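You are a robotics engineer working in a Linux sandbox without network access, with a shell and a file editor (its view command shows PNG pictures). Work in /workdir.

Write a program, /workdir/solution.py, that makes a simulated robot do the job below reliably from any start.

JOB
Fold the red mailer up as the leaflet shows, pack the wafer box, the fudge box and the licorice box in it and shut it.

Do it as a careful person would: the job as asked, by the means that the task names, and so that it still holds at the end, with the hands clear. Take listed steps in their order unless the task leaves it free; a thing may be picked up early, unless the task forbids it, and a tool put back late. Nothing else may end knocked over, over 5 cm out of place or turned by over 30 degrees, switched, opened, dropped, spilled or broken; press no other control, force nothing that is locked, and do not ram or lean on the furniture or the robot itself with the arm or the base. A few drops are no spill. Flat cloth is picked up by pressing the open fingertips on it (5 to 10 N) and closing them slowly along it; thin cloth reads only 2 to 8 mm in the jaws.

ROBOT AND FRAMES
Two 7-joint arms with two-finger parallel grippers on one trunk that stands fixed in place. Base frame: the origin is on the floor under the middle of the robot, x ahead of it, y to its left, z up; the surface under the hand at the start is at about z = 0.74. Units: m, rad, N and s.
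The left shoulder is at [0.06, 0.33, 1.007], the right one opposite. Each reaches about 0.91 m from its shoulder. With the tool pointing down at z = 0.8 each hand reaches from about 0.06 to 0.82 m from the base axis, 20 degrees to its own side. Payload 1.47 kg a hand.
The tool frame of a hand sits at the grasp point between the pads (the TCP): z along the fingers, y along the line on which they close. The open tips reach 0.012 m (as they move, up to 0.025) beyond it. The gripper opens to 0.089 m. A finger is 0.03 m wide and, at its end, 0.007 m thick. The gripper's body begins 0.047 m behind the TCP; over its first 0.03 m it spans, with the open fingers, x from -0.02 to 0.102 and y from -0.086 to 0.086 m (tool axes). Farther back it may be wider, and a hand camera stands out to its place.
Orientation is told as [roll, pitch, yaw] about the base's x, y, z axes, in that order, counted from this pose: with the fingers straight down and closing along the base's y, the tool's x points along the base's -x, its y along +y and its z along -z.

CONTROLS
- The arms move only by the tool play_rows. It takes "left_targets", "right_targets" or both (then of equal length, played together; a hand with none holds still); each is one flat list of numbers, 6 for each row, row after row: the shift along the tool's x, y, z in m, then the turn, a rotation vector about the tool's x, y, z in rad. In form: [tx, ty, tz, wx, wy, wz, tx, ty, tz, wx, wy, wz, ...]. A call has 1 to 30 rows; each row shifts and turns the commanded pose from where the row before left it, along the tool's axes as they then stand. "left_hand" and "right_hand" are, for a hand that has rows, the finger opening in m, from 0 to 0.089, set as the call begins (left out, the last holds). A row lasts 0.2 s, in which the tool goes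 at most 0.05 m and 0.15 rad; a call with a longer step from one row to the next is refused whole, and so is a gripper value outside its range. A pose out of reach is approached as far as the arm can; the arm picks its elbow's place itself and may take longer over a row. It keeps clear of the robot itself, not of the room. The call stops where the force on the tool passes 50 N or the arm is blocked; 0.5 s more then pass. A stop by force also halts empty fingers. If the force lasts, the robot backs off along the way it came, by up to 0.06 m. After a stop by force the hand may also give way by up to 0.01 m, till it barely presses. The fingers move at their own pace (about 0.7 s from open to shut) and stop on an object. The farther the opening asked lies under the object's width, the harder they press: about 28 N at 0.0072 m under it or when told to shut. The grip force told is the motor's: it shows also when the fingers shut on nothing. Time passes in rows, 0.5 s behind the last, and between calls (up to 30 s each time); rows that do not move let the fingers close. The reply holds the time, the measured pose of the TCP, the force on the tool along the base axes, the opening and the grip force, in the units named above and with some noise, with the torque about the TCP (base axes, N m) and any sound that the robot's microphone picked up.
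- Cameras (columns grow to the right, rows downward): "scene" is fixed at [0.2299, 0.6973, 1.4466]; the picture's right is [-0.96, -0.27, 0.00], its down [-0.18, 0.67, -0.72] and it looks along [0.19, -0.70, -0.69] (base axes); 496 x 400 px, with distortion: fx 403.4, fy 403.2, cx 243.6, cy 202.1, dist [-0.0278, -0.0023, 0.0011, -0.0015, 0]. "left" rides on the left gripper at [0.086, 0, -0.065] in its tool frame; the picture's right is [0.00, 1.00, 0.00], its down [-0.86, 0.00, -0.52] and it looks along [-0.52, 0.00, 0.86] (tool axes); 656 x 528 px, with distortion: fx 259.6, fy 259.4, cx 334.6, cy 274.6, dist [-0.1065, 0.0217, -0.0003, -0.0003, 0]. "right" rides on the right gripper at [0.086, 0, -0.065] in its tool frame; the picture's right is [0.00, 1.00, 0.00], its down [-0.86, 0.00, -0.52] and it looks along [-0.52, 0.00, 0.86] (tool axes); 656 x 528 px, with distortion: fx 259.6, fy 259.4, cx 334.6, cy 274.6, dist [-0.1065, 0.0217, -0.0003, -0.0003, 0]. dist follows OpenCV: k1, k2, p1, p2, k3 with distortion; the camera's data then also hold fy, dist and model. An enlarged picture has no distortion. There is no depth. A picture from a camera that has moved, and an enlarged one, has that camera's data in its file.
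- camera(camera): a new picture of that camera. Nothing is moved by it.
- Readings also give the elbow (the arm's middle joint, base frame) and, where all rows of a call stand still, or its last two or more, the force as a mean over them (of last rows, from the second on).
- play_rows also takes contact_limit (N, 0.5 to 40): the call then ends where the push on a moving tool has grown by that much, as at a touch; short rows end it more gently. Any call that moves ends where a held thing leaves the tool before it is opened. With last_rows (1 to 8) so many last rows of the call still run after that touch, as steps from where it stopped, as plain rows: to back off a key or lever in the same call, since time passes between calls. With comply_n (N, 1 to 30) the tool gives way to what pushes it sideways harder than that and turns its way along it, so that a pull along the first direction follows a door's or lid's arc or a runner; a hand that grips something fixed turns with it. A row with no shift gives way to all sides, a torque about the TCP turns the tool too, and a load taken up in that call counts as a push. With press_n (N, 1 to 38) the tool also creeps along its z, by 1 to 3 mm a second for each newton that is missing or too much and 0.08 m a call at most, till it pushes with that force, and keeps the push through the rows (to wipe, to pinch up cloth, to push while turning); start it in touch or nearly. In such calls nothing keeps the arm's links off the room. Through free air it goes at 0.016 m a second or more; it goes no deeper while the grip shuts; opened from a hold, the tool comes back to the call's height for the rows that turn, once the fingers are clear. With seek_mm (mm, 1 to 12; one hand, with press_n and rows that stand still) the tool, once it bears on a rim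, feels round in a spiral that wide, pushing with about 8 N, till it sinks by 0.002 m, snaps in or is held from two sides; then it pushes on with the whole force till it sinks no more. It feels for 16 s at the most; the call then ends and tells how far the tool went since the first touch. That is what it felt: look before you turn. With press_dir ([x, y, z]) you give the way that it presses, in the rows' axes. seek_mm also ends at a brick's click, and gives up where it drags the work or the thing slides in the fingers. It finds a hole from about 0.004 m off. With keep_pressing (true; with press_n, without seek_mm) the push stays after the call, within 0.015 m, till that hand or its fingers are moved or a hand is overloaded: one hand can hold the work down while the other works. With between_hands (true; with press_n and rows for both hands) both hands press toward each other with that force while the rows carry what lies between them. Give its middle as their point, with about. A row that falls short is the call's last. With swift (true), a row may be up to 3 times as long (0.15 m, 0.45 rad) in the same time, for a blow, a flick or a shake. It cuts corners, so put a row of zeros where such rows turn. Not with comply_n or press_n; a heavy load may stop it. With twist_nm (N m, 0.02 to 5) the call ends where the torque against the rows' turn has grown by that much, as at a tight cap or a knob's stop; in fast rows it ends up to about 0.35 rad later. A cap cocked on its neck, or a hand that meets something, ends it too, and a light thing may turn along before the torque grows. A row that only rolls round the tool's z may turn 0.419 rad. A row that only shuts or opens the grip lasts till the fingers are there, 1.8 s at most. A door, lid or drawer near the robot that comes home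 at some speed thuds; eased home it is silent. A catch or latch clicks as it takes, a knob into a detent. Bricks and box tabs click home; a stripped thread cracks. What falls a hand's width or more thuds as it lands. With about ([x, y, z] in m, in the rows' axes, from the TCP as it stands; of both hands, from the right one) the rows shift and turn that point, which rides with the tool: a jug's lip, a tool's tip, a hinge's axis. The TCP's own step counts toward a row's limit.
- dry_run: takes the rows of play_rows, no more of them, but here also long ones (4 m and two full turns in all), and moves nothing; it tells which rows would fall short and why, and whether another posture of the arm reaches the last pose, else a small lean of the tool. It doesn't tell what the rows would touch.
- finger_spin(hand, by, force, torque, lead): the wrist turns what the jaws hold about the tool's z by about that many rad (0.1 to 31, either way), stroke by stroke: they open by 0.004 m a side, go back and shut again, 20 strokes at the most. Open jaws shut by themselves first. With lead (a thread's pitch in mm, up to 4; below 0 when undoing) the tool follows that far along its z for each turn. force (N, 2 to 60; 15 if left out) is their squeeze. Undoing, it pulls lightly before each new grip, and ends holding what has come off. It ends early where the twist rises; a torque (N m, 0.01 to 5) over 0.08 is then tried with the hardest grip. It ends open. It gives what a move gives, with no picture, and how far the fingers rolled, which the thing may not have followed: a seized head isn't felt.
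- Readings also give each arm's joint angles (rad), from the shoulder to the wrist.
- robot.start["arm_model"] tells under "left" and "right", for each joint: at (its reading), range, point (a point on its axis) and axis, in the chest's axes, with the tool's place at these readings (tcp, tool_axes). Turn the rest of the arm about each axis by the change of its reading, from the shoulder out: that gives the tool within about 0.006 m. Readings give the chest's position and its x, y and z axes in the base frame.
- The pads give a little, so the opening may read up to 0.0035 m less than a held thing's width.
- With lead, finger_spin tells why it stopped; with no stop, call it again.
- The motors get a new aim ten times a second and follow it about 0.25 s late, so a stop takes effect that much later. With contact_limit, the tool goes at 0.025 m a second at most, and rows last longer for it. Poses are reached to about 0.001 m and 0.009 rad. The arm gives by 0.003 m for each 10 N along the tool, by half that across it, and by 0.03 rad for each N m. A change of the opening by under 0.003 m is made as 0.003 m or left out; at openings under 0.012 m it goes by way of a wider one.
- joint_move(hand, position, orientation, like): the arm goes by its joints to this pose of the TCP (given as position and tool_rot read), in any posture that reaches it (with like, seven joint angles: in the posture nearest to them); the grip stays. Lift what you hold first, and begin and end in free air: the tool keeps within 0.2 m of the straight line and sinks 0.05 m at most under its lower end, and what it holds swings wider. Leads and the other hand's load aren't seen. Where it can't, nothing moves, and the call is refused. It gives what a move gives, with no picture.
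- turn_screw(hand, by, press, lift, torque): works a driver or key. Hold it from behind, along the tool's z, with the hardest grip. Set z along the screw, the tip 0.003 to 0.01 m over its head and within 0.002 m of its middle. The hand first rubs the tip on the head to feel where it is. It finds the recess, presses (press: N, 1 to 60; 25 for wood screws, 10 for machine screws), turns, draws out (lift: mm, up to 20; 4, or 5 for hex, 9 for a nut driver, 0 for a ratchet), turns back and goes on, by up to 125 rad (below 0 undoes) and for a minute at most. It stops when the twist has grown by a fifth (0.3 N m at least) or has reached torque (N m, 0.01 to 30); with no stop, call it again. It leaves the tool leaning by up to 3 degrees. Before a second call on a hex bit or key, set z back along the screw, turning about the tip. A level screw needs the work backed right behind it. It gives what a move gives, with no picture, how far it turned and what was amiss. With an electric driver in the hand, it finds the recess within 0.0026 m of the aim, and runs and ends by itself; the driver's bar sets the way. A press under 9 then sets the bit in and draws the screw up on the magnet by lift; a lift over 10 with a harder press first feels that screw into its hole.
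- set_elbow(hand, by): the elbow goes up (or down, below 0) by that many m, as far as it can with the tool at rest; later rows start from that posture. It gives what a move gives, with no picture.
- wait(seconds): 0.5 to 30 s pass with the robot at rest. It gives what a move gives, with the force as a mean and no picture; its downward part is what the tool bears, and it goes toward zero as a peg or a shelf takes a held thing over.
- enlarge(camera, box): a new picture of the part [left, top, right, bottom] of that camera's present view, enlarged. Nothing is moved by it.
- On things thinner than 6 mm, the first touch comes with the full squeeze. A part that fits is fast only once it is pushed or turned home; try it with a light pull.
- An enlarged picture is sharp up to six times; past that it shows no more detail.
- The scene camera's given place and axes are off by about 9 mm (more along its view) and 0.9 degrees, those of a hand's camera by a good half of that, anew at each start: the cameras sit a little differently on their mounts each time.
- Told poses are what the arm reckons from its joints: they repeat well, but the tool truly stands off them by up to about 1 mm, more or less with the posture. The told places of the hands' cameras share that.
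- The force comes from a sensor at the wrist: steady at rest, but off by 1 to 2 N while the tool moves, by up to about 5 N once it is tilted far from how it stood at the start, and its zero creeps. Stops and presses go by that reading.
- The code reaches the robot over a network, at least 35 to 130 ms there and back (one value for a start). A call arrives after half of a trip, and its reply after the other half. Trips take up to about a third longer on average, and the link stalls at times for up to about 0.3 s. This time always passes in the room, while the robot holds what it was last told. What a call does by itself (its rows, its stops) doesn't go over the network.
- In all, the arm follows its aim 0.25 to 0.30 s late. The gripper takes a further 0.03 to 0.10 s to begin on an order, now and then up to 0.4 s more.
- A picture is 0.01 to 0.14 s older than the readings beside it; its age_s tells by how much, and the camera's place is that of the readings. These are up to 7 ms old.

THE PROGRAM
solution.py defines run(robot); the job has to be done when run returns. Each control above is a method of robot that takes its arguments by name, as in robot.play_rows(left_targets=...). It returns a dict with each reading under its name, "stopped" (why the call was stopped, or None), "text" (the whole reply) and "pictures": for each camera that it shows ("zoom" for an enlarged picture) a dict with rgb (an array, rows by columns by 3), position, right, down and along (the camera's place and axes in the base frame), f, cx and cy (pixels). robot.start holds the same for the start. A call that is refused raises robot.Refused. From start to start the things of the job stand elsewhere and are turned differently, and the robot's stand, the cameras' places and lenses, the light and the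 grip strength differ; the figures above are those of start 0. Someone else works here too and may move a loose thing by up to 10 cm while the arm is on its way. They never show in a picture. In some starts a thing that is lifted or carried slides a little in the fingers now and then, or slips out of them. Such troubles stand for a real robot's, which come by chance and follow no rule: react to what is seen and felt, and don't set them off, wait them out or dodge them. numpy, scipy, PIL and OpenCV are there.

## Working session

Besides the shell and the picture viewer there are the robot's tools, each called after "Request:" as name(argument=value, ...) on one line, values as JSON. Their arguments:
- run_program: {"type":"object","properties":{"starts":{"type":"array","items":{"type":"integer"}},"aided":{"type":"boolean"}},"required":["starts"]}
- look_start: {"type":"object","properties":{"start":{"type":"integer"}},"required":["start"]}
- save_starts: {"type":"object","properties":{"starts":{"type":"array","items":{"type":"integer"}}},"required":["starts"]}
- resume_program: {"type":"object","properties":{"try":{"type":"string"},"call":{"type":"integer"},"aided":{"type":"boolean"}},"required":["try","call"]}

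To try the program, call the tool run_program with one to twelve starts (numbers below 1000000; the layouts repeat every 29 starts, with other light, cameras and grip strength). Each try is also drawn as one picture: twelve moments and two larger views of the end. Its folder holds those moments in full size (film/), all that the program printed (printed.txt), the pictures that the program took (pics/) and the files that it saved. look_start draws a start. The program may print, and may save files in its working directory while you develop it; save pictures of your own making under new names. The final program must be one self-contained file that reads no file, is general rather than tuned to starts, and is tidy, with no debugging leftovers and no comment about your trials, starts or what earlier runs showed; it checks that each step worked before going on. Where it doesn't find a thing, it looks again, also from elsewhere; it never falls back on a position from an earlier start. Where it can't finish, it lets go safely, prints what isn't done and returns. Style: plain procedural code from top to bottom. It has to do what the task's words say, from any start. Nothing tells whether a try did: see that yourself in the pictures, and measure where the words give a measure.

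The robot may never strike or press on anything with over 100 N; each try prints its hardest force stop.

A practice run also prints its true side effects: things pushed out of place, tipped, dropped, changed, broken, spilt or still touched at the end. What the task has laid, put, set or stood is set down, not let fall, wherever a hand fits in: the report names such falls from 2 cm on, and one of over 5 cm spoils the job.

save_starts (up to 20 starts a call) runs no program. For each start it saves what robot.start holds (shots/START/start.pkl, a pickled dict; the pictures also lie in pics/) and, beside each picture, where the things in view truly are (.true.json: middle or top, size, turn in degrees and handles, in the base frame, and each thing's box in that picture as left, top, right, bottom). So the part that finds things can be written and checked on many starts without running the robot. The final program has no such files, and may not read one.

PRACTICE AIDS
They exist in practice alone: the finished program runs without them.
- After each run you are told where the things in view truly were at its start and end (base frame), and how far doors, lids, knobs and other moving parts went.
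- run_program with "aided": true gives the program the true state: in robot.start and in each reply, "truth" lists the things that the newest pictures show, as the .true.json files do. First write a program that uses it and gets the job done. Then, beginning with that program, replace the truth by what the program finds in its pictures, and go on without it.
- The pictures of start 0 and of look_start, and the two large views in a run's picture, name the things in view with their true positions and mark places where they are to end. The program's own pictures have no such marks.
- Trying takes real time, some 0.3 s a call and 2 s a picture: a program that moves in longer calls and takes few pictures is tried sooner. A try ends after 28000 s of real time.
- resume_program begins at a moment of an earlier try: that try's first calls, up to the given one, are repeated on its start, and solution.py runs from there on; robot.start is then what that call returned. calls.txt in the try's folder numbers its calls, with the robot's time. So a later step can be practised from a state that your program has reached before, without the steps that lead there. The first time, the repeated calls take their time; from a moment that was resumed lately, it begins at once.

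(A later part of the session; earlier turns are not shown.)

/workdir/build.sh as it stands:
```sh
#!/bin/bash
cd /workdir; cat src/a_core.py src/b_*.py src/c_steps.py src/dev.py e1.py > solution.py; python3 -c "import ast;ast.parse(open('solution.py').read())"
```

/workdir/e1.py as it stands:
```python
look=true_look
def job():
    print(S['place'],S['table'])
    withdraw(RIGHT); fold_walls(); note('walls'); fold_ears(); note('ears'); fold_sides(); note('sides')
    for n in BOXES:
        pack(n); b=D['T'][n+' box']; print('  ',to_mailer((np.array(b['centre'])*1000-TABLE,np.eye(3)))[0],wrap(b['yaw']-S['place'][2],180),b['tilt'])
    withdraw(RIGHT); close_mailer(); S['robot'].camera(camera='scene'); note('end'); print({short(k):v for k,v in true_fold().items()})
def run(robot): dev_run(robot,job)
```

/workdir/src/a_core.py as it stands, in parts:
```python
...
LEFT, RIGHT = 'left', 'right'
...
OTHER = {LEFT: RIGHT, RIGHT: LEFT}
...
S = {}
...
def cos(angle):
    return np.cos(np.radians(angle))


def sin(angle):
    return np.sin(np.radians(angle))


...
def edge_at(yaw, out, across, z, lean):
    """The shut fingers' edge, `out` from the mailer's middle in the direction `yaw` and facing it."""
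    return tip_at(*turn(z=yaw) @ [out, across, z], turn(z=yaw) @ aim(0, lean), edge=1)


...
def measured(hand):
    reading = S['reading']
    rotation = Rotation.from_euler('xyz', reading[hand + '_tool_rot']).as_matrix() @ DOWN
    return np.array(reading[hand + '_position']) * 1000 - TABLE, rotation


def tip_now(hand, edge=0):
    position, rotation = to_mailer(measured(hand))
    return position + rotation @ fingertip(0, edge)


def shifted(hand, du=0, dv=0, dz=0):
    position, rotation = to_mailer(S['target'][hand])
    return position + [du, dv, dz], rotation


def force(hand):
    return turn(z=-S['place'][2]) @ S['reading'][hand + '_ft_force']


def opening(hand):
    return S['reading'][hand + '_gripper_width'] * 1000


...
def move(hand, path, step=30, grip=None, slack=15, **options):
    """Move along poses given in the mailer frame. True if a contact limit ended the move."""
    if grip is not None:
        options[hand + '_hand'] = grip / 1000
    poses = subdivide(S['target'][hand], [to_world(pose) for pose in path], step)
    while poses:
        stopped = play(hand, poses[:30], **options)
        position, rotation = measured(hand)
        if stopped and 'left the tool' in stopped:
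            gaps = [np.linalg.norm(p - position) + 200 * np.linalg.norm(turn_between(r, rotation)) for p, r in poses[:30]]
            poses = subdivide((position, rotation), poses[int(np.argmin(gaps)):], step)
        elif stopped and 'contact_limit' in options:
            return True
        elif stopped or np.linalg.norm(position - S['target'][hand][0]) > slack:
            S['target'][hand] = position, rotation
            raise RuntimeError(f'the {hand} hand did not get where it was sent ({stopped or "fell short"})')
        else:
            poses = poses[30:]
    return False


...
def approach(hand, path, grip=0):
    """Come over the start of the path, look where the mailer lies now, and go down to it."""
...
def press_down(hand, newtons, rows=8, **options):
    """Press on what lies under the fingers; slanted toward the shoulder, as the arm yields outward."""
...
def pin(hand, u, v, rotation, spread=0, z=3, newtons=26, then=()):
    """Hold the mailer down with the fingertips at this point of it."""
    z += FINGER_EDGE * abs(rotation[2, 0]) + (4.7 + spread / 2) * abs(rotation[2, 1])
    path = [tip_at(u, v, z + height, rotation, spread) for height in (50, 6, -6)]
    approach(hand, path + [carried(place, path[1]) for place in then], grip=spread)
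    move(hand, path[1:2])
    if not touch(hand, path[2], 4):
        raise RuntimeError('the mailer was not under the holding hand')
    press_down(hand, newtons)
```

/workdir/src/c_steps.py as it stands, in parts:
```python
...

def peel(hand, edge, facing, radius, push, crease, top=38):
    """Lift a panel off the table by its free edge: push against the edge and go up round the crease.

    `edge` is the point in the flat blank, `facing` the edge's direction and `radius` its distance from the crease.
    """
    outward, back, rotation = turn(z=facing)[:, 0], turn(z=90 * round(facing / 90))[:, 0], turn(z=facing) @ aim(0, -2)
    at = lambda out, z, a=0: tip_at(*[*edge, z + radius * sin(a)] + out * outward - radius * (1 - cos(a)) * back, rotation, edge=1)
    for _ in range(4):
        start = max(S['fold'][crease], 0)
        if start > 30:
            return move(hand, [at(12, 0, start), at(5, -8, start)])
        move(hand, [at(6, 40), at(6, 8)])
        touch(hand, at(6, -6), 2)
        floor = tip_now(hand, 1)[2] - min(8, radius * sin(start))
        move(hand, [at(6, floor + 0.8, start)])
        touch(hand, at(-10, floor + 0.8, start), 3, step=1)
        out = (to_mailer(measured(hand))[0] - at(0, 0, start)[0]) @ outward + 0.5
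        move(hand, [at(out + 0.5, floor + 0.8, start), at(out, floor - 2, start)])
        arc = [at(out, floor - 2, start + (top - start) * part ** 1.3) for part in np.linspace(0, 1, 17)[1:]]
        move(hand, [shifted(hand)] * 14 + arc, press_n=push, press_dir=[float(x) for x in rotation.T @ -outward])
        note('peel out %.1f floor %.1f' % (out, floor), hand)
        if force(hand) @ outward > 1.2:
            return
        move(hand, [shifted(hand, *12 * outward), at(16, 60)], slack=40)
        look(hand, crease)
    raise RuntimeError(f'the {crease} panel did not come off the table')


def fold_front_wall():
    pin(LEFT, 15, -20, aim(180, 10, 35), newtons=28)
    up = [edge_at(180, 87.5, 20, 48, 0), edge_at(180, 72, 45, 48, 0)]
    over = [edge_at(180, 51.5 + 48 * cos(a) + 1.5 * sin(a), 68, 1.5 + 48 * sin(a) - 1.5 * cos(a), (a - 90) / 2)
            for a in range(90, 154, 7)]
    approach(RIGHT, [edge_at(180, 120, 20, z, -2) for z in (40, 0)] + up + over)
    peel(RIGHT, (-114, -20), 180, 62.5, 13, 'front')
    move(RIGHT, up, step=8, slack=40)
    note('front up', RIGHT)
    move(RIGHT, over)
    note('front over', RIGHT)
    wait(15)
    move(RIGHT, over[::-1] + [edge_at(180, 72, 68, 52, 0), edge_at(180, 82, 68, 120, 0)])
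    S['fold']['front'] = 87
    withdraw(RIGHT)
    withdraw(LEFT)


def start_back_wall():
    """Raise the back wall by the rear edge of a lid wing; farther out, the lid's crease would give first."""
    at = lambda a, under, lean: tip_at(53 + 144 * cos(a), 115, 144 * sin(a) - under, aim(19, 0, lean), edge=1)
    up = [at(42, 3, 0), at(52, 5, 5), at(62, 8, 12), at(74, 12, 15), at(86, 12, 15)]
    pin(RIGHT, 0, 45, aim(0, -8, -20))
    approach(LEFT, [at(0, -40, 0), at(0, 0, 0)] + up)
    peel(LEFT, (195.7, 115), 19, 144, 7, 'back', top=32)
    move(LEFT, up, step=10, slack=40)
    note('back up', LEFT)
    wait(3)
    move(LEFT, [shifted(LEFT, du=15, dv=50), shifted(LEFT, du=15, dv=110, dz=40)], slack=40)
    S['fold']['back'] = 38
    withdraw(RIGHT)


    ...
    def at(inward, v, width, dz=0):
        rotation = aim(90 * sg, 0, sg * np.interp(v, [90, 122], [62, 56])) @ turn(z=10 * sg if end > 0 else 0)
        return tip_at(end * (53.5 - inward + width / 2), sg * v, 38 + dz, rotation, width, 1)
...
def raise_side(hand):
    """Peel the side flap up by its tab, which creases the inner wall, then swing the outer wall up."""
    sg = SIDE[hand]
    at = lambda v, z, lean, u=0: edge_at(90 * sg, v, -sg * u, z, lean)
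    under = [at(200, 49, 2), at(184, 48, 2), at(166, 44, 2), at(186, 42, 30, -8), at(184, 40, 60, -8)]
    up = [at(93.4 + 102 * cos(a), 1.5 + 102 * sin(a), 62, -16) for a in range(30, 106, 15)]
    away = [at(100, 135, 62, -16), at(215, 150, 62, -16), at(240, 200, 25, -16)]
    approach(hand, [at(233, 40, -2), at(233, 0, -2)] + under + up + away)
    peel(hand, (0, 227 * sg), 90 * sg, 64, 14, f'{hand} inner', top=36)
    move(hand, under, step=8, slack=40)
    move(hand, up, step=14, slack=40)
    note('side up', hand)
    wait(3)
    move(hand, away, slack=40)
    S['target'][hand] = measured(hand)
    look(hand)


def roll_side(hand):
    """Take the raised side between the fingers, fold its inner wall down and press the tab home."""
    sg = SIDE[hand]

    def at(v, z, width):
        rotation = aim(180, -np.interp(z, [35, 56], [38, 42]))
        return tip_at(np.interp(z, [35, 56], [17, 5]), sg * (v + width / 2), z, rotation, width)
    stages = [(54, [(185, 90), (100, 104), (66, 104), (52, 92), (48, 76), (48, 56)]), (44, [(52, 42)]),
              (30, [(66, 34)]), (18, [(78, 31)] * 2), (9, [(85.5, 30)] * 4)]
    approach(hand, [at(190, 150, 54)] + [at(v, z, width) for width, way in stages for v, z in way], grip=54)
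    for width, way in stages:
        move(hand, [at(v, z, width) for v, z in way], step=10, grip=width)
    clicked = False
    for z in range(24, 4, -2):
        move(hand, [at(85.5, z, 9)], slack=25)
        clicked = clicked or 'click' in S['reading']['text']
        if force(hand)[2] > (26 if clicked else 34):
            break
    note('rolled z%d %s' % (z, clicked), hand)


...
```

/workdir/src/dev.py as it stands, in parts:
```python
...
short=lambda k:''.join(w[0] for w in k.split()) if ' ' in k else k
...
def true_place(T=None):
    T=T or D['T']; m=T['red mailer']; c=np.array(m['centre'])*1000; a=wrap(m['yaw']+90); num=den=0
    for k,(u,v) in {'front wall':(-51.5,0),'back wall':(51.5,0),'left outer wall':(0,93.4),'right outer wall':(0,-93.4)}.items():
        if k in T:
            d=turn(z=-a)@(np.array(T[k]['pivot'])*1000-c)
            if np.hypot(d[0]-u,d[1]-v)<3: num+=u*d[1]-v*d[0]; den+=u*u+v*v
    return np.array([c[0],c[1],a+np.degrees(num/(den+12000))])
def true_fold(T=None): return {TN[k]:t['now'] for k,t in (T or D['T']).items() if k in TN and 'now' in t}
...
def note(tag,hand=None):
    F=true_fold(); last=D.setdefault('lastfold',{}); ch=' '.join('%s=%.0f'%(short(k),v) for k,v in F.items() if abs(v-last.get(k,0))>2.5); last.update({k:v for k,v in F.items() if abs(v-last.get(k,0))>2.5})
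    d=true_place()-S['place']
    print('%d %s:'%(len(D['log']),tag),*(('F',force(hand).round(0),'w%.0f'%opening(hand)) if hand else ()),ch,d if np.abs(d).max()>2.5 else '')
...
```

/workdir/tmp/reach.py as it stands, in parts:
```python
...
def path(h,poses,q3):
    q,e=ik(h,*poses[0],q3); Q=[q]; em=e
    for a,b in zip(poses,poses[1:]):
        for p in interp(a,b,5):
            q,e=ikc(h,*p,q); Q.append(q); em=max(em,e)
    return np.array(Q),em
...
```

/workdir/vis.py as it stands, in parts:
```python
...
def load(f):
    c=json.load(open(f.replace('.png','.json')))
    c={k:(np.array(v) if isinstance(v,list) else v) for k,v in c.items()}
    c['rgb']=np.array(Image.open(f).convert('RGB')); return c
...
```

```bash
cd /workdir && cat tmp/lg.py; python3 tmp/lg.py 078 18 34; python3 tmp/lg.py 078 58 84
```

```text
import sys,pickle,glob,numpy as np
np.set_printoptions(precision=1,suppress=True,linewidth=220)
d=glob.glob('/workdir/runs/%s_*'%sys.argv[1])[0]; L=pickle.load(open(d+'/log.pkl','rb')); a,b=int(sys.argv[2]),int(sys.argv[3])
for i in range(a-1,min(b,len(L))):
    n,k,r,p,tag=L[i]
    h=k.get('hand') or ('left' if 'left_targets' in k else 'right' if 'right_targets' in k else None)
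    T={t['name']:t for t in r.get('truth',[])}; m=T.get('red mailer')
    o='%d %s'%(i+1,n[:5])
    if h: o+=' %s n%d %s p%s F%s'%(h[0],len(k.get(h+'_targets',[]))//6,{x:k[x] for x in('press_n','contact_limit') if x in k} or '',np.array(r[h+'_position'])*1000-[0,0,740],np.array(r[h+'_ft_force']))
    if h and len(sys.argv)>4: o+=' q%s'%np.round(r[h+'_joint angles'],2).tolist()
    if m: o+=' M%s %.0f'%(np.array(m['centre'][:2])*1000,m['yaw']+90)
    print(o)
18 play_ l n2  p[562.6 173.1  33.5] F[ 0.2 -2.   1.3] M[543. 178.] 1
19 play_ l n6 {'contact_limit': 4} p[562.8 173.2  26.2] F[ 0.  -2.   3.1] M[543. 178.] 1
20 play_ l n8 {'press_n': 28} p[562.4 173.7  23.9] F[-7.5  0.5 29.8] M[543. 178.] 1
21 play_ r n1  p[ 439.5 -140.4  300.2] F[0.1 0.1 0.3] M[543. 177.] 1
22 joint r n0  p[408.7 154.7  92.5] F[-0.1 -0.1  0.1] M[543. 177.] 1
23 camer M[543. 177.] 1
24 play_ r n2  p[408.9 154.6  64.9] F[0.3 0.  0.3] M[543. 177.] 1
25 play_ r n3  p[409.5 154.3  32.4] F[ 0.  -0.1  0.1] M[543. 177.] 1
26 play_ r n7 {'contact_limit': 2} p[408.8 154.4  25.1] F[0.  0.1 0.2] M[543. 177.] 1
27 play_ r n1  p[409.8 153.9  25.3] F[ 0.2 -0.1  0.3] M[543. 177.] 1
28 play_ r n17 {'contact_limit': 3} p[415.  154.   25.2] F[0.3 0.1 0.2] M[543. 177.] 1
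29 play_ r n2  p[415.1 154.7  24.9] F[-0.3 -1.7  3.4] M[543. 177.] 1
30 play_ r n30 {'press_n': 13} p[433.2 156.9  60.4] F[-12.5  -3.6   3.7] M[550. 179.] 1
31 play_ r n6  p[466.1 127.9  73.8] F[ 0.1 -0.2 -0.2] M[550. 179.] 1
32 play_ r n10  p[519.1 105.5  39.5] F[-0.2 -0.5  0.3] M[550. 179.] 1
33 wait M[550. 179.] 1
34 play_ r n14  p[454.9 104.8 144.4] F[ 0.2 -0.3 -0.3] M[550. 179.] 1
58 joint l n0  p[701.8 301.4 112.5] F[0.  0.3 0. ] M[499. 169.] 4
59 camer M[499. 169.] 4
60 play_ l n3  p[703.1 303.   64.7] F[-0.2  0.1 -0.2] M[499. 169.] 3
61 play_ l n3  p[706.1 304.6  33.2] F[-0.3  0.3  0. ] M[499. 169.] 3
62 play_ l n7 {'contact_limit': 2} p[705.5 304.8  23.9] F[0.7 0.5 1.4] M[499. 170.] 3
63 play_ l n1  p[705.8 305.   24. ] F[ 0.   0.1 -0.1] M[499. 170.] 3
64 play_ l n16 {'contact_limit': 3} p[699.8 302.6  24.5] F[ 1.6  0.7 -0.2] M[499. 170.] 3
65 play_ l n2  p[700.8 301.6  23.9] F[-1.1  0.4  2.8] M[499. 170.] 3
66 play_ l n30 {'press_n': 7} p[675.3 300.2  97.3] F[-0.3  0.4 -0.6] M[499. 170.] 4
67 play_ l n3  p[714.6 308.   85.2] F[ 0.   0.4 -0.2] M[499. 170.] 4
68 camer M[499. 170.] 4
69 play_ l n3  p[706.8 305.4  32.8] F[-0.1  0.  -0.2] M[499. 170.] 4
70 play_ l n7 {'contact_limit': 2} p[706.4 305.4  23.8] F[0.4 0.6 1.1] M[499. 170.] 3
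71 play_ l n1  p[705.5 305.1  24.4] F[-0.2  0.4 -0.4] M[499. 170.] 3
72 play_ l n17 {'contact_limit': 3} p[700.1 302.4  25.3] F[ 1.   0.6 -0.4] M[499. 170.] 3
73 play_ l n2  p[700.3 303.3  23.9] F[-1.5 -0.2  3.7] M[499. 170.] 3
74 play_ l n30 {'press_n': 7} p[678.1 302.   94.6] F[-0.2  0.1  0.1] M[499. 170.] 4
75 play_ l n2  p[715.6 309.9  85.5] F[ 0.  -0.1  0.3] M[499. 170.] 4
76 camer M[499. 170.] 4
77 play_ l n3  p[706.2 306.3  33.8] F[-0.1  0.2  0. ] M[499. 170.] 4
78 play_ l n7 {'contact_limit': 2} p[706.4 306.1  24. ] F[0.7 0.3 1.2] M[499. 170.] 4
79 play_ l n1  p[704.7 305.5  24.1] F[-0.2  0.   0. ] M[499. 170.] 4
80 play_ l n16 {'contact_limit': 3} p[700.  303.4  24.8] F[1.5 0.7 0.2] M[499. 170.] 4
81 play_ l n2  p[700.8 303.   24. ] F[-2.2  0.4  4.4] M[499. 170.] 4
82 play_ l n30 {'press_n': 7} p[680.6 302.2  93.4] F[ 3.2  0.1 -0.6] M[499. 170.] 4
83 play_ l n16  p[567.3 301.1 153.5] F[ 1.4 -0.2  0.3] M[499. 170.] 4
84 wait M[499. 170.] 4
```

View /workdir/runs/078_start1/film.png

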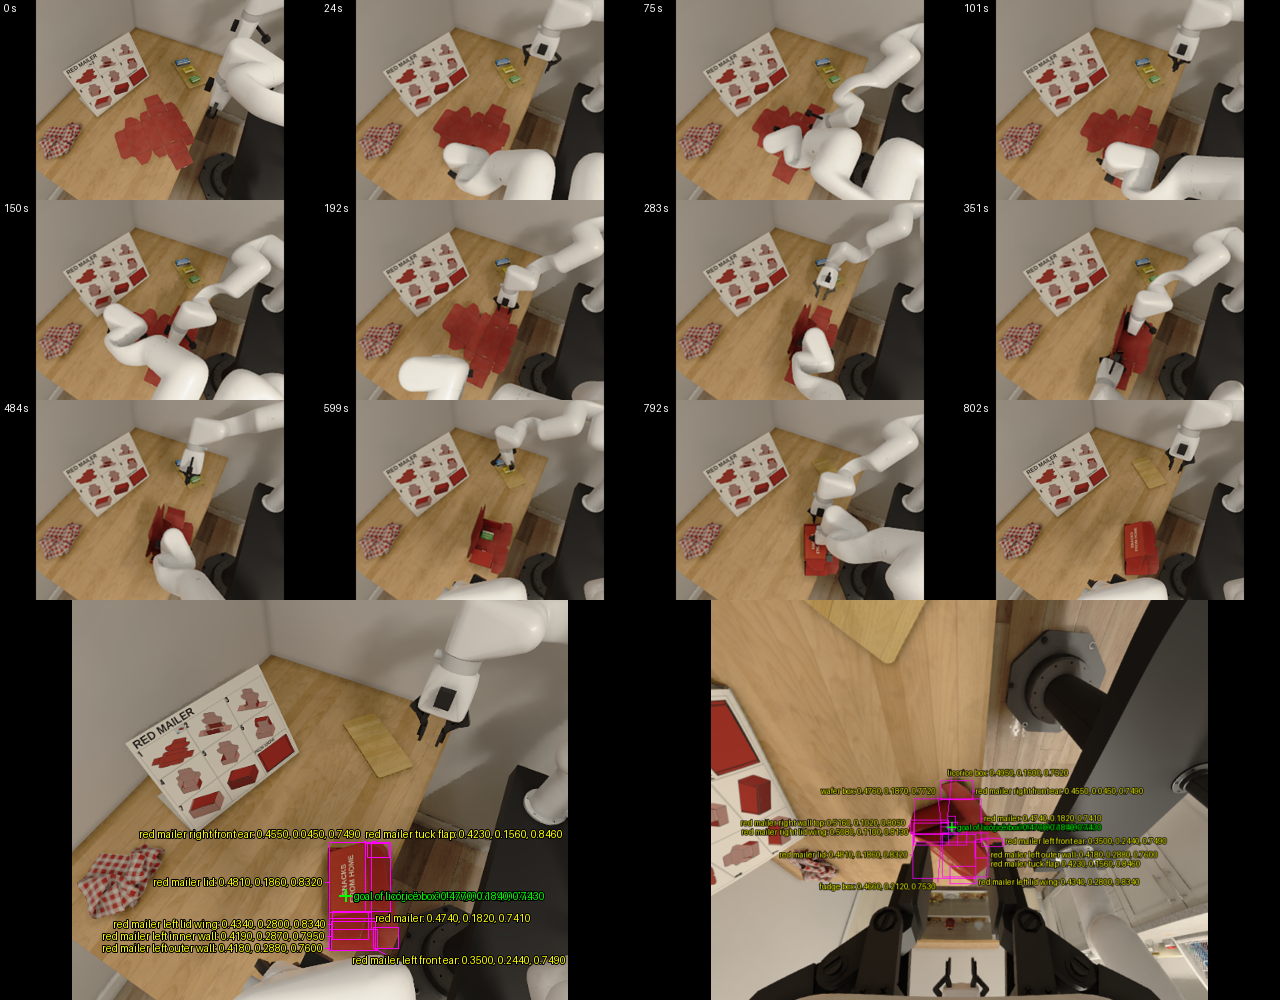

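```bash
cd /workdir && cat > tmp/lg.py <<'EOF'
import sys,pickle,glob,numpy as np
sys.path.insert(0,'/workdir')
from off import *
np.set_printoptions(precision=1,suppress=True,linewidth=220)
d=glob.glob('/workdir/runs/%s_*'%sys.argv[1])[0]; L=pickle.load(open(d+'/log.pkl','rb')); a,b=int(sys.argv[2]),int(sys.argv[3]); TT={}; last={}
for i in range(0,min(b,len(L))):
    n,k,r,p,tag=L[i]
    TT.update({t['name'].replace('red mailer ',''):t for t in r.get('truth',[])})
    if i<a-1: continue
    h=k.get('hand') or ('left' if 'left_targets' in k else 'right' if 'right_targets' in k else None)
    o='%d %s'%(i+1,n[:5]); S['place']=true_place(TT); S['reading']=r
    if h: o+=' %s n%d %s tip%s F%s w%.0f'%(h[0],len(k.get(h+'_targets',[]))//6,''.join('%s%s'%(x[0],k[x]) for x in('press_n','contact_limit') if x in k),tip_now(h),force(h).round(0),opening(h))
    if h and 'o' in sys.argv[4:]: o+=' other%s F%s'%(measured(OTHER[h])[0],force(OTHER[h]).round(0))
    if h and 'q' in sys.argv[4:]: o+=' q%s'%np.round(r[h+'_joint angles'],2).tolist()
    F=true_fold(TT); ch={k:v for k,v in F.items() if abs(v-last.get(k,0))>1.5}; last.update(ch)
    if np.abs(S['place']-last.get('place',0)).max()>1.2: o+=' M%s'%S['place']; last['place']=S['place']
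    print(o,' '.join('%s=%.0f'%(short(k),v) for k,v in ch.items()),tag or '')
EOF
python3 tmp/lg.py 078 20 32 o;python3 tmp/lg.py 078 214 263 o
```

```text
20 play_ l n8 p28 tip[ 15.6 -18.7   4.5] F[-7.  1. 30.] w0 other[ 439.5 -140.4  300.2] F[ 0. -0.  0.] M[543.  178.    1.2]  
21 play_ r n1  tip[-110.  -308.9  276.8] F[0. 0. 0.] w89 other[562.5 173.7  23.9] F[-7.  1. 30.]  
22 joint r n0  tip[-135.6  -19.5   68.3] F[-0. -0.  0.] w89 other[562.5 173.6  23.9] F[-7.  0. 30.]  
23 camer  approach:fold_front_wall
24 play_ r n2  tip[-135.4  -19.2   40.7] F[ 0. -0.  0.] w0 other[562.6 173.6  23.9] F[-7.  0. 30.]  
25 play_ r n3  tip[-134.8  -19.5    8.2] F[-0. -0.  0.] w0 other[562.6 173.6  23.9] F[-7.  0. 30.]  
26 play_ r n7 c2 tip[-135.5  -19.4    0.9] F[0. 0. 0.] w0 other[562.6 173.6  23.9] F[-7.  0. 30.]  
27 play_ r n1  tip[-134.5  -19.9    1.1] F[ 0. -0.  0.] w0 other[562.7 173.6  23.9] F[-7.  0. 30.]  
28 play_ r n17 c3 tip[-129.3  -19.9    1. ] F[0. 0. 0.] w0 other[562.7 173.6  23.9] F[-7.  0. 29.]  
29 play_ r n2  tip[-129.1  -19.2    0.7] F[-0. -2.  3.] w0 other[562.7 173.6  23.9] F[-7.  0. 29.]  
30 play_ r n30 p13 tip[-118.6  -19.5   36.2] F[-13.  -3.   4.] w0 other[567.7 175.1  23.6] F[ 3. -1. 27.] M[550.  179.    1.3] front=34 
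31 play_ r n6  tip[-84.7 -49.2  49.6] F[ 0. -0. -0.] w0 other[567.7 175.1  23.6] F[ 2. -1. 28.] front=20 
32 play_ r n10  tip[-19.5 -72.9  19.1] F[-0. -0.  0.] w0 other[567.7 175.1  23.6] F[ 2. -1. 28.]  
214 play_ r n12  tip[-19.6 -63.4  86.8] F[ 0. -0.  3.] w0 other[500.5 227.6  27.9] F[-4.  4. 28.] M[512.  178.   10.1] front=15 lo=48 lt=2 li=37 lbe=96 back=84 ro=82 rt=11 rbe=94 ri=85 
215 wait  
216 play_ r n12  tip[ -17.5 -246.   190.7] F[ 0. -1.  0.] w0 other[500.5 227.5  27.9] F[-4.  4. 28.] ro=43 
217 camer  raise_side:fold_sides
218 play_ r n4  tip[ -17.8 -245.5  287.5] F[0. 0. 0.] w0 other[500.4 227.5  27.8] F[-4.  4. 29.]  
219 joint r n0  tip[   6.2 -217.   291. ] F[-0. -0. -0.] w0 other[500.4 227.5  27.8] F[-3.  4. 28.]  
220 camer  approach:roll_side
221 play_ r n6  tip[   6.6 -217.6  148.5] F[-0. -0. -0.] w54 other[500.4 227.5  27.8] F[-3.  4. 28.] rt=1 ri=48 
222 play_ r n26  tip[  6.3 -76.2  55.1] F[0. 0. 1.] w54 other[500.5 227.4  27.8] F[-3.  4. 28.] ro=90 rt=11 ri=109 
223 play_ r n2  tip[ 13.5 -75.4  41.8] F[-1.  0.  0.] w44 other[500.5 227.4  27.8] F[-3.  4. 28.] ro=88 rbe=90 ri=126 
224 play_ r n2  tip[ 16.6 -80.7  35.1] F[-1.  2.  1.] w30 other[500.5 227.4  27.8] F[-3.  4. 28.] ro=90 ri=139 
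225 play_ r n2  tip[ 16.3 -85.   33.3] F[0. 5. 1.] w20 other[500.5 227.4  27.8] F[-3.  4. 28.] rt=31 ri=132 
226 play_ r n4  tip[ 16.2 -90.   30.5] F[-0.  3. -0.] w10 other[500.5 227.3  27.8] F[-3.  4. 28.] rt=55 ri=123 
227 play_ r n1  tip[ 16.9 -90.5  27.1] F[ 1.  2. -1.] w9 other[500.5 227.3  27.8] F[-3.  4. 28.] rt=59 ri=120 
228 play_ r n1  tip[ 17.1 -90.4  26.8] F[-1.  1.  4.] w9 other[500.5 227.3  27.8] F[-3.  4. 28.]  
229 play_ r n1  tip[ 17.7 -90.4  25.7] F[-1.  0.  4.] w9 other[500.6 227.3  27.8] F[-3.  4. 28.]  
230 play_ r n1  tip[ 17.5 -90.2  24.2] F[-1.  0.  6.] w9 other[500.6 227.3  27.8] F[-3.  4. 27.]  
231 play_ r n1  tip[ 17.5 -90.2  23.9] F[-3. -2. 10.] w9 other[500.6 227.3  27.8] F[-3.  4. 27.]  
232 play_ r n1  tip[ 17.5 -90.2  23.7] F[-4. -1. 11.] w9 other[500.6 227.3  27.8] F[-2.  4. 27.] rt=61 ri=119 
233 play_ r n1  tip[ 17.5 -90.6  23.1] F[-5. -1. 14.] w10 other[500.6 227.3  27.9] F[-3.  3. 27.] rt=67 ri=113 
234 play_ r n1  tip[ 17.5 -90.6  21.9] F[-5. -2. 15.] w10 other[500.6 227.3  27.9] F[-2.  3. 27.] rt=80 ri=101 
235 play_ r n1  tip[ 17.5 -90.5  21.5] F[-7. -3. 18.] w10 other[500.6 227.3  27.9] F[-2.  3. 27.] back=88 
236 play_ r n1  tip[ 17.7 -90.5  20.7] F[-8. -3. 21.] w10 other[500.6 227.3  27.9] F[-2.  4. 27.] rt=86 ri=94 
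237 play_ r n1  tip[ 16.8 -90.3  20.6] F[-9. -3. 23.] w10 other[500.6 227.3  27.9] F[-2.  3. 26.]  
238 play_ r n3  tip[ 16.9 -90.4  20.5] F[-8. -4. 20.] w10 other[500.6 227.3  27.9] F[-2.  3. 27.]  
239 play_ l n10  tip[ -4.9  46.3 274.2] F[-0.  0. -0.] w0 other[532.8  91.2  39.4] F[-6. -1. 20.] M[514.  180.   10.5] rt=88 ri=93 
240 joint l n0  tip[-28.1 261.8 276.6] F[-0. -1.  0.] w0 other[533.1  91.9  39.4] F[ 0.  0. 17.]  
241 play_ l n1  tip[-27.8 262.  286.2] F[-0. -0.  0.] w0 other[533.   91.9  39.4] F[ 0.  0. 17.]  
242 joint l n0  tip[  4.3 213.8 291.7] F[-1.  2. -1.] w0 other[533.1  92.   39.3] F[-0.  1. 16.]  
243 camer  approach:roll_side
244 play_ l n6  tip[  7.4 217.9 148.3] F[-0.  2. -1.] w54 other[533.   92.   39.3] F[ 1.  1. 16.]  
245 play_ l n26  tip[ 6.1 77.1 53.6] F[0. 1. 1.] w54 other[533.   92.   39.2] F[ 1.  0. 17.] lo=90 lt=13 li=110 
246 play_ l n2  tip[13.1 76.8 40.8] F[-1.  1.  0.] w44 other[533.1  91.9  39.2] F[ 1.  1. 16.] lo=87 lt=11 li=127 lbe=89 
247 play_ l n2  tip[16.  82.4 34.3] F[-2. -0.  2.] w30 other[533.2  91.9  39.2] F[-2.  1. 17.] lo=90 lt=14 li=140 
248 play_ l n2  tip[16.  85.8 31.4] F[-1. -1. -1.] w18 other[532.5  93.6  39.3] F[-1.  2.  1.] M[514.  182.   10.3] lt=37 li=129 ri=91 
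249 play_ l n1  tip[16.  85.6 31.6] F[-0. -0. -0.] w18 other[532.6  93.4  39.4] F[-1.  2.  0.]  
250 play_ l n4  tip[16.7 89.1 30.2] F[-1. -1. -0.] w12 other[532.7  93.6  39.3] F[-1.  3.  0.] lt=51 li=126 
251 play_ l n1  tip[17.2 90.2 27.1] F[-2.  2.  7.] w10 other[533.1  92.6  39.3] F[-1.  2. -1.] lt=56 li=123 
252 play_ l n1  tip[16.5 89.4 25.1] F[-1.  1. -1.] w9 other[533.2  92.7  39.3] F[ 0.  1. -0.] lt=58 
253 play_ l n1  tip[16.7 90.1 25.1] F[0. 2. 4.] w9 other[533.5  92.3  39.4] F[0. 1. 0.]  
254 play_ l n1  tip[16.9 90.2 24.9] F[-1.  4. 10.] w9 other[533.2  92.1  39.3] F[ 0. -0.  0.] li=121 
255 play_ l n1  tip[17.  89.8 24.8] F[-2.  4. 15.] w9 other[533.1  92.1  39.3] F[ 0. -1.  0.]  
256 play_ l n1  tip[17.3 90.6 24.8] F[-2.  3. 18.] w9 other[533.1  91.9  39.4] F[ 0. -2. -0.] M[515.  180.   10.2]  
257 play_ l n1  tip[17.4 90.5 24.5] F[-4.  6. 22.] w9 other[533.2  91.8  39.3] F[ 0. -3. -0.] lt=60 
258 play_ l n1  tip[17.4 90.2 24.3] F[-5.  6. 25.] w9 other[533.2  91.8  39.3] F[ 0. -3. -1.] li=119 
259 play_ l n1  tip[17.6 90.2 24. ] F[-5.  7. 31.] w9 other[533.1  91.7  39.3] F[ 1. -2. -1.] lt=61 
260 play_ l n1  tip[17.5 90.2 23.4] F[-5.  8. 33.] w9 other[533.1  91.6  39.3] F[ 1. -3. -1.] lt=63 li=117 
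261 play_ l n1  tip[17.6 90.1 22.8] F[-7.  9. 39.] w9 other[533.   91.6  39.3] F[ 0. -3. -1.] lt=67 li=113 
262 play_ l n4  tip[18.  89.6 23.8] F[-1.  3.  2.] w24 other[533.4  92.4  39.3] F[ 1. -2.  0.] lt=62 li=109 
263 play_ l n3  tip[-23.1  89.8  76.6] F[-1.  2. -0.] w24 other[533.3  92.5  39.3] F[-1. -1.  1.] lo=82 lt=37 li=74 
```

```bash
cd /workdir && sed -n '/^def raise_side/,/^def rim_hold/p' lib.py; tail -22 runs/070_*/solution.py; cat runs/070_*/printed.txt | cut -c1-200 | head -50
```

```text
def raise_side(h,log=True,n=14):
    sg=1 if h==L else -1; N=(15.4,0,TIP); O=lambda l:ori(90*sg,0,l*sg)
    for k in range(3):
        z0,_,_,ok=first_lift(h,(0,163*sg),(0,sg),64,90*sg,n=n,top=36,rows=16,stay=True)
        if ok: break
    else: return
    P=lambda v,z,l,u=-8:tip(u,sg*v,z,O(l),N)
    for k in ((200,49,2,0),(184,48,2,0),(166,44,2,0),(186,42,30),(184,40,60)):
        move(h,[P(*k)],step=8,slack=0.04)
        if log: rep('v%d'%k[0],h,N)
    for A in ((30,45),(60,75),(90,105)):
        move(h,[P(93.4+102*cosd(a),1.5+102*sind(a),62,-16) for a in A],step=14,slack=0.04)
        if log: rep('a%d'%A[-1],h,N)
    wait(3); move(h,[P(100,135,62,-16),P(215,150,62,-16)],slack=0.04); S[h]=meas(h); snap(h); rep('side rest',h,N)
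def roll_side(h,log=True):
    sg=1 if h==L else -1
    P=lambda w,z,g:tip(np.interp(z,[35,56],[17,5]),sg*(w+g/2),z,ori(180,-np.interp(z,[35,56],[38,42]),0),tl(g))
    jump(h,P(190,150,54),0.3*sg); post(h)
    for g,pts in ((54,[(185,90),(100,104),(66,104)]),(54,[(52,92),(48,76),(48,56)]),(44,[(52,42)]),(30,[(66,34)]),(18,[(78,31)]*2),(9,[(85.5,30)]*4)):
        move(h,[P(w,z,g) for w,z in pts],step=10,grip=g)
        if log: rep('g%d '%g+W(h),h,tl(g))
    for z in range(24,8,-2):
        r=move(h,[P(85.5,z,9)]); rep('z%d '%z+W(h),h)
        if 'click' in r['text'] or force(h)[2]>30: print(repr(r.get('heard'))); return True
def rim_hold(h,n=24):
        move(h,[P(93.4+102*cosd(a),1.5+102*sind(a),62,-16) for a in A],step=14,slack=0.04)
        if log: rep('a%d'%A[-1],h,N)
    wait(3); move(h,[P(100,135,62,-16),P(215,150,62,-16)],slack=0.04); S[h]=meas(h); snap(h); rep('side rest',h,N)
def roll_side(h,log=True):
    sg=1 if h==L else -1
    P=lambda w,z,g:tip(np.interp(z,[35,56],[17,5]),sg*(w+g/2),z,ori(180,-np.interp(z,[35,56],[38,42]),0),tl(g))
    jump(h,P(190,150,54),0.3*sg); post(h)
    for g,pts in ((54,[(185,90),(100,104),(66,104)]),(54,[(52,92),(48,76),(48,56)]),(44,[(52,42)]),(30,[(66,34)]),(18,[(78,31)]*2),(9,[(85.5,30)]*4)):
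        move(h,[P(w,z,g) for w,z in pts],step=10,grip=g)
        if log: rep('g%d '%g+W(h),h,tl(g))
    for z in range(24,8,-2):
        r=move(h,[P(85.5,z,9)]); rep('z%d '%z+W(h),h)
        if 'click' in r['text'] or force(h)[2]>30: print(repr(r.get('heard'))); return True
def run(robot):
    init(robot); locate(); S['mute']=('Rbe','Rfe','Lbe','Lfe','front','back')
    move(R_,[shift(R_,dz=2)]*3,grip=3); rep('pinch '+W(R_),R_)
    unhold(L,130); move(L,[shift(L,dv=150)]); S['mute']+=('Router','Rinner','Rtop')
    roll_side(L); post(L)
    move(L,[shift(L,dz=-3)]); rep('more',L)
    for h in (L,R_):
        S[h]=meas(h); grip(h,24); move(h,[shift(h,du=-40,dz=70)],slack=0.04); move(h,[shift(h,du=-30,dz=60,dv=80 if h==L else -80)],slack=0.04)
    S['mute']=(); snap(); rep('end',L); snap(L); snap(R_)
frame 0.427 0.129 -3.0
pinch 9.6/16 [ 15. -90.  21.] F [-8.3 -5.9 24.9] Louter=48 Rinner=89 Router=90 Rtop=91 [0. 0. 1.] (-93.0, 0)
left [-0.1  -0.47  0.33  2.87  1.74  0.02 -1.53] [-0.03  0.3   1.29]
g54 54.0/0 [  4.  94. 103.] F [-0.5  1.   0.6] Linner=55 Louter=90 Ltop=5 [2. 2. 2.] (-92.0, 0)
g54 54.0/1 [ 4. 76. 55.] F [-0.5  0.1  1.4] Linner=110 Louter=90 Ltop=11 [2. 2. 2.] (-92.0, 0)
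g44 44.4/1 [12. 75. 42.] F [-1.   1.1  1.8] Linner=124 Louter=90 Ltop=10 [2. 2. 2.] (-92.0, 0)
g30 30.0/2 [16. 82. 34.] F [-1.7  1.9  3.5] Linner=140 Louter=90 Ltop=10 [2. 2. 1.] (-93.0, 0)
g18 21.5/10 [16. 86. 32.] F [-1.  -0.5  4.2] Linner=134 Louter=90 Ltop=28 [2. 2. 1.] (-93.0, 0)
g9 14.1/11 [16. 90. 30.] F [-2.4 -0.6  2.7] Linner=127 Louter=90 Ltop=46 [2. 2. 1.] (-93.0, 0)
z24 11.1/7 [16. 91. 27.] F [-1.3  0.9 10.4] Linner=123 Louter=90 Ltop=53 [2. 2. 1.] (-93.0, 0)
z22 10.7/4 [16. 92. 24.] F [-1.7  0.8  8.9] Linner=122 Louter=90 Ltop=56 [2. 2. 1.] (-93.0, 0)
z20 10.4/4 [16. 92. 24.] F [-2.7  0.7 13.6] Linner=120 Louter=90 Ltop=58 [2. 2. 1.] (-93.0, 0)
z18 10.0/3 [16. 92. 23.] F [-2.6  0.7 17.2] Linner=119 Louter=90 Ltop=60 [2. 2. 1.] (-93.0, 0)
z16 10.0/4 [16. 92. 22.] F [-2.8  0.1 19.6] Linner=109 Louter=90 Ltop=70 [2. 2. 1.] (-93.0, 0)
TEXT heard: click
z14 10.0/4 [16. 92. 21.] F [-3.2 -0.5 21.9] Linner=98 Louter=90 Ltop=81 [2. 2. 1.] (-93.0, 0)
'click'
left [-1.26 -0.59  1.9   2.61  2.62  0.2  -1.81] [0.05 0.15 1.24]
more [17. 92. 20.] F [-5.1 -1.  29.4] Linner=90 Louter=90 Ltop=90 [3. 2. 2.] (-93.0, 0)
end [-54. 172. 138.] F [-0.4  0.3  0.1] Lbe=89 Lfe=89 Linner=90 Louter=90 Ltop=89 Rfe=89 Rinner=88 Router=90 Rtop=91 [3. 2. 1.] (-93.0, 0)
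```

```bash
cd /workdir && python3 - <<'EOF'
s=open('src/c_steps.py').read()
s=s.replace('''        arc = [at(out, floor - 2, start + (top - start) * part ** 1.3) for part in np.linspace(0, 1, 17)[1:]]
        move(hand, [shifted(hand)] * 14 + arc, press_n=push, press_dir=[float(x) for x in rotation.T @ -outward])
''','''        arc = [at(out, floor - 2, start + (top - start) * part ** 1.3) for part in np.linspace(0, 1, round(top / 2))[1:]]
        move(hand, [shifted(hand)] * 14 + arc, press_n=push, press_dir=[float(x) for x in rotation.T @ -outward])
''')
s=s.replace('''    for _ in range(4):
        start = max(S['fold'][crease], 0)
        if start > 30:
            return move(hand, [at(12, 0, start), at(5, -8, start)])
''','''    for _ in range(6):
        start = np.clip(S['fold'][crease], 0, top - 10)
''').replace("push, crease, top=38)","push, crease, top)")
old=s[s.index("    up = [edge_at(180, 87.5"):s.index("    note('front over'")]
new='''    over = [edge_at(180, 51.5 + 48 * cos(a) + 1.5 * sin(a), 68, 1.5 + 48 * sin(a) - 1.5 * cos(a), (a - 90) / 2)
            for a in range(90, 154, 7)]
    approach(RIGHT, [edge_at(180, 120, 20, z, -2) for z in (40, 0)] + over)
    peel(RIGHT, (-114, -20), 180, 62.5, 13, 'front', 52)
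    move(RIGHT, [shifted(RIGHT, du=22, dz=-1)], step=5, slack=40)
    note('front up', RIGHT)
    keep_up(LEFT)
    S['target'][RIGHT] = measured(RIGHT)
    move(RIGHT, over)
'''
s=s.replace(old,new)
s=s.replace("144, 7, 'back', top=32)","144, 9, 'back', 32)").replace("f'{hand} inner', top=36)","f'{hand} inner', 36)")
s=s.replace('''    for z in range(24, 4, -2):
        move(hand, [at(85.5, z, 9)], slack=25)
        clicked = clicked or 'click' in S['reading']['text']
        if force(hand)[2] > (26 if clicked else 34):''','''    for z in range(24, -12, -2):
        move(hand, [at(85.5, z, 9)], slack=40)
        clicked = clicked or 'click' in S['reading']['text']
        if force(hand)[2] > (28 if clicked else 42):''')
open('src/c_steps.py','w').write(s)
s=open('src/a_core.py').read()
s=s.replace('''        else:
            poses = poses[30:]
    return False''','''        else:
            S['target'][hand] = poses[29] if poses[30:] else S['target'][hand]
            poses = poses[30:]
    return False''')
s=s.replace('''    press_down(hand, newtons)
''','''    press_down(hand, newtons)
    S['held'] = measured(hand)[0][:2] - S['place'][:2]


def keep_up(holder):
    """The mailer goes along with the hand that holds it when that yields."""
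    S['place'][:2] = measured(holder)[0][:2] - S['held']
''')
open('src/a_core.py','w').write(s)
EOF
./build.sh
```

```text
(no output)
```

Request:
run_program(starts=[1], aided=true)

```text
start 1: the program ran to its end; ended at 187 s after 92 calls; force stops 0; side effects: treat box right inner is still touched; picture: runs/079_start1/film.png
truly, at the start (base frame, m): red mailer middle [0.559, 0.11, 0.741], turned -39.0 degrees; wafer box middle [0.673, -0.379, 0.758], turned -134.0 degrees; red mailer inside top [0.562, 0.113, 0.743], turned -39.0 degrees; fudge box middle [0.607, -0.325, 0.759], turned -129.0 degrees; licorice box middle [0.542, -0.271, 0.758], turned -124.0 degrees; red mailer left front ear middle [0.421, 0.117, 0.741], turned to -0.0 degrees (shut 90.0, open 0.0); red mailer front wall middle [0.507, 0.045, 0.741], turned to 0.0 degrees (shut 90.0, open 0.0); red mailer left outer wall middle [0.462, 0.188, 0.741], turned to -0.0 degrees (shut 90.0, open 0.0); red mailer left wall top middle [0.435, 0.21, 0.741], turned to -0.0 degrees (shut 90.0, open 0.0); red mailer left inner wall middle [0.409, 0.231, 0.741], turned to -0.0 degrees (shut 90.0, open 0.0); red mailer left back ear middle [0.523, 0.244, 0.741], turned to 0.0 degrees (shut 90.0, open 0.0); red mailer right front ear middle [0.596, -0.025, 0.741], turned to -0.0 degrees (shut 90.0, open 0.0); red mailer back wall middle [0.612, 0.174, 0.741], turned to -0.0 degrees (shut 90.0, open 0.0); treat board middle [0.607, -0.325, 0.744], turned -129.0 degrees; red mailer right outer wall middle [0.657, 0.031, 0.741], turned to -0.0 degrees (shut 90.0, open 0.0); red mailer left lid wing middle [0.581, 0.303, 0.741], turned to 0.0 degrees (shut 90.0, open 0.0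)
truly, at the end (base frame, m): red mailer middle [0.496, 0.168, 0.742], turned -87.0 degrees; wafer box middle [0.673, -0.379, 0.758], turned -134.0 degrees; red mailer inside top [0.5, 0.168, 0.743], turned -87.0 degrees; fudge box middle [0.607, -0.325, 0.759], turned -129.0 degrees; red mailer right inner wall middle [0.506, -0.026, 0.741], turned to 0.0 degrees (shut 90.0, open 0.0); red mailer right wall top middle [0.504, 0.008, 0.741], turned to -0.0 degrees (shut 90.0, open 0.0); red mailer tuck flap middle [0.737, 0.18, 0.748], turned to 0.0 degrees (shut 90.0, open 0.0); red mailer right outer wall middle [0.502, 0.043, 0.742], turned to -0.0 degrees (shut 90.0, open 0.0); red mailer right front ear middle [0.443, 0.053, 0.771], turned to -12.4 degrees (shut 90.0, open 0.0); red mailer right back ear middle [0.583, 0.059, 0.743], turned to 0.1 degrees (shut 90.0, open 0.0); red mailer lid middle [0.66, 0.176, 0.746], turned to -2.1 degrees (shut 90.0, open 0.0); red mailer right lid wing middle [0.665, 0.071, 0.746], turned to -0.0 degrees (shut 90.0, open 0.0); red mailer left lid wing middle [0.654, 0.281, 0.747], turned to 1.0 degrees (shut 90.0, open 0.0); red mailer front wall middle [0.442, 0.165, 0.773], turned to 86.5 degrees (shut 90.0, open 0.0); red mailer back wall middle [0.579, 0.172, 0.743], turned to 3.4 degrees (shut 90.0, open 0.0); mailer leaflet middle [0.966, 0.008, 0.873], turned -105.0 degrees
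truly, parts that move: red mailer left front ear turns from 90 (shut) to 0 (open) degrees: -0 at the start, -26.6 to -0 on the way, -12.4 at the end; red mailer front wall turns from 90 (shut) to 0 (open) degrees: 0 at the start, 0 to 146 on the way, 86.5 at the end; red mailer left outer wall turns from 90 (shut) to 0 (open) degrees: -0 at the start, -0 to 0.1 on the way, 0 at the end; red mailer left wall top turns from 90 (shut) to 0 (open) degrees: -0 at the start, -0.2 to -0 on the way, -0.1 at the end; red mailer left inner wall turns from 90 (shut) to 0 (open) degrees: -0 at the start, -0 to 0.2 on the way, 0.1 at the end; red mailer left back ear turns from 90 (shut) to 0 (open) degrees: 0 at the start, 0 to 0.1 on the way, 0.1 at the end; red mailer right front ear turns from 90 (shut) to 0 (open) degrees: -0 at the start, -26.6 to -0 on the way, -12.4 at the end; red mailer back wall turns from 90 (shut) to 0 (open) degrees: -0 at the start, -0 to 21 on the way, 3.4 at the end
[559.  110.   51.1] (395.0, 845.0)
  moved [-4.   7.  -1.2] -> [531.  177.   -1.2]
31 peel out 0.8 floor -0.5: F [0. 0. 0.] w0  [10.   2.   0.4]
  moved [10.   2.   0.4] -> [542. 178.  -1.]
40 peel out 1.0 floor 0.3: F [-10.  -4.   7.] w0 front=52 
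41 front up: F [-3. -0.  2.] w0 front=80 
42 front over: F [-8. -3. 10.] w0 lfe=-15 front=143 rfe=-15 [ 5.1 -1.7 -0.4]
  moved [ 8.7 -2.   2.9] -> [497.  168.    2.9]
76 peel out 0.1 floor -0.6: F [ 4.  1. -0.] w0 front=86 back=21 lw=13 lid=13 
77 back up: F [-0. -1.  0.] w0 back=4 lid=-2 
FAILED RuntimeError('the left hand did not get where it was sent (fell short)') ['job:863', 'fold_walls:800', 'fold_back_wall:559', 'approach:259', 'move:201']
```

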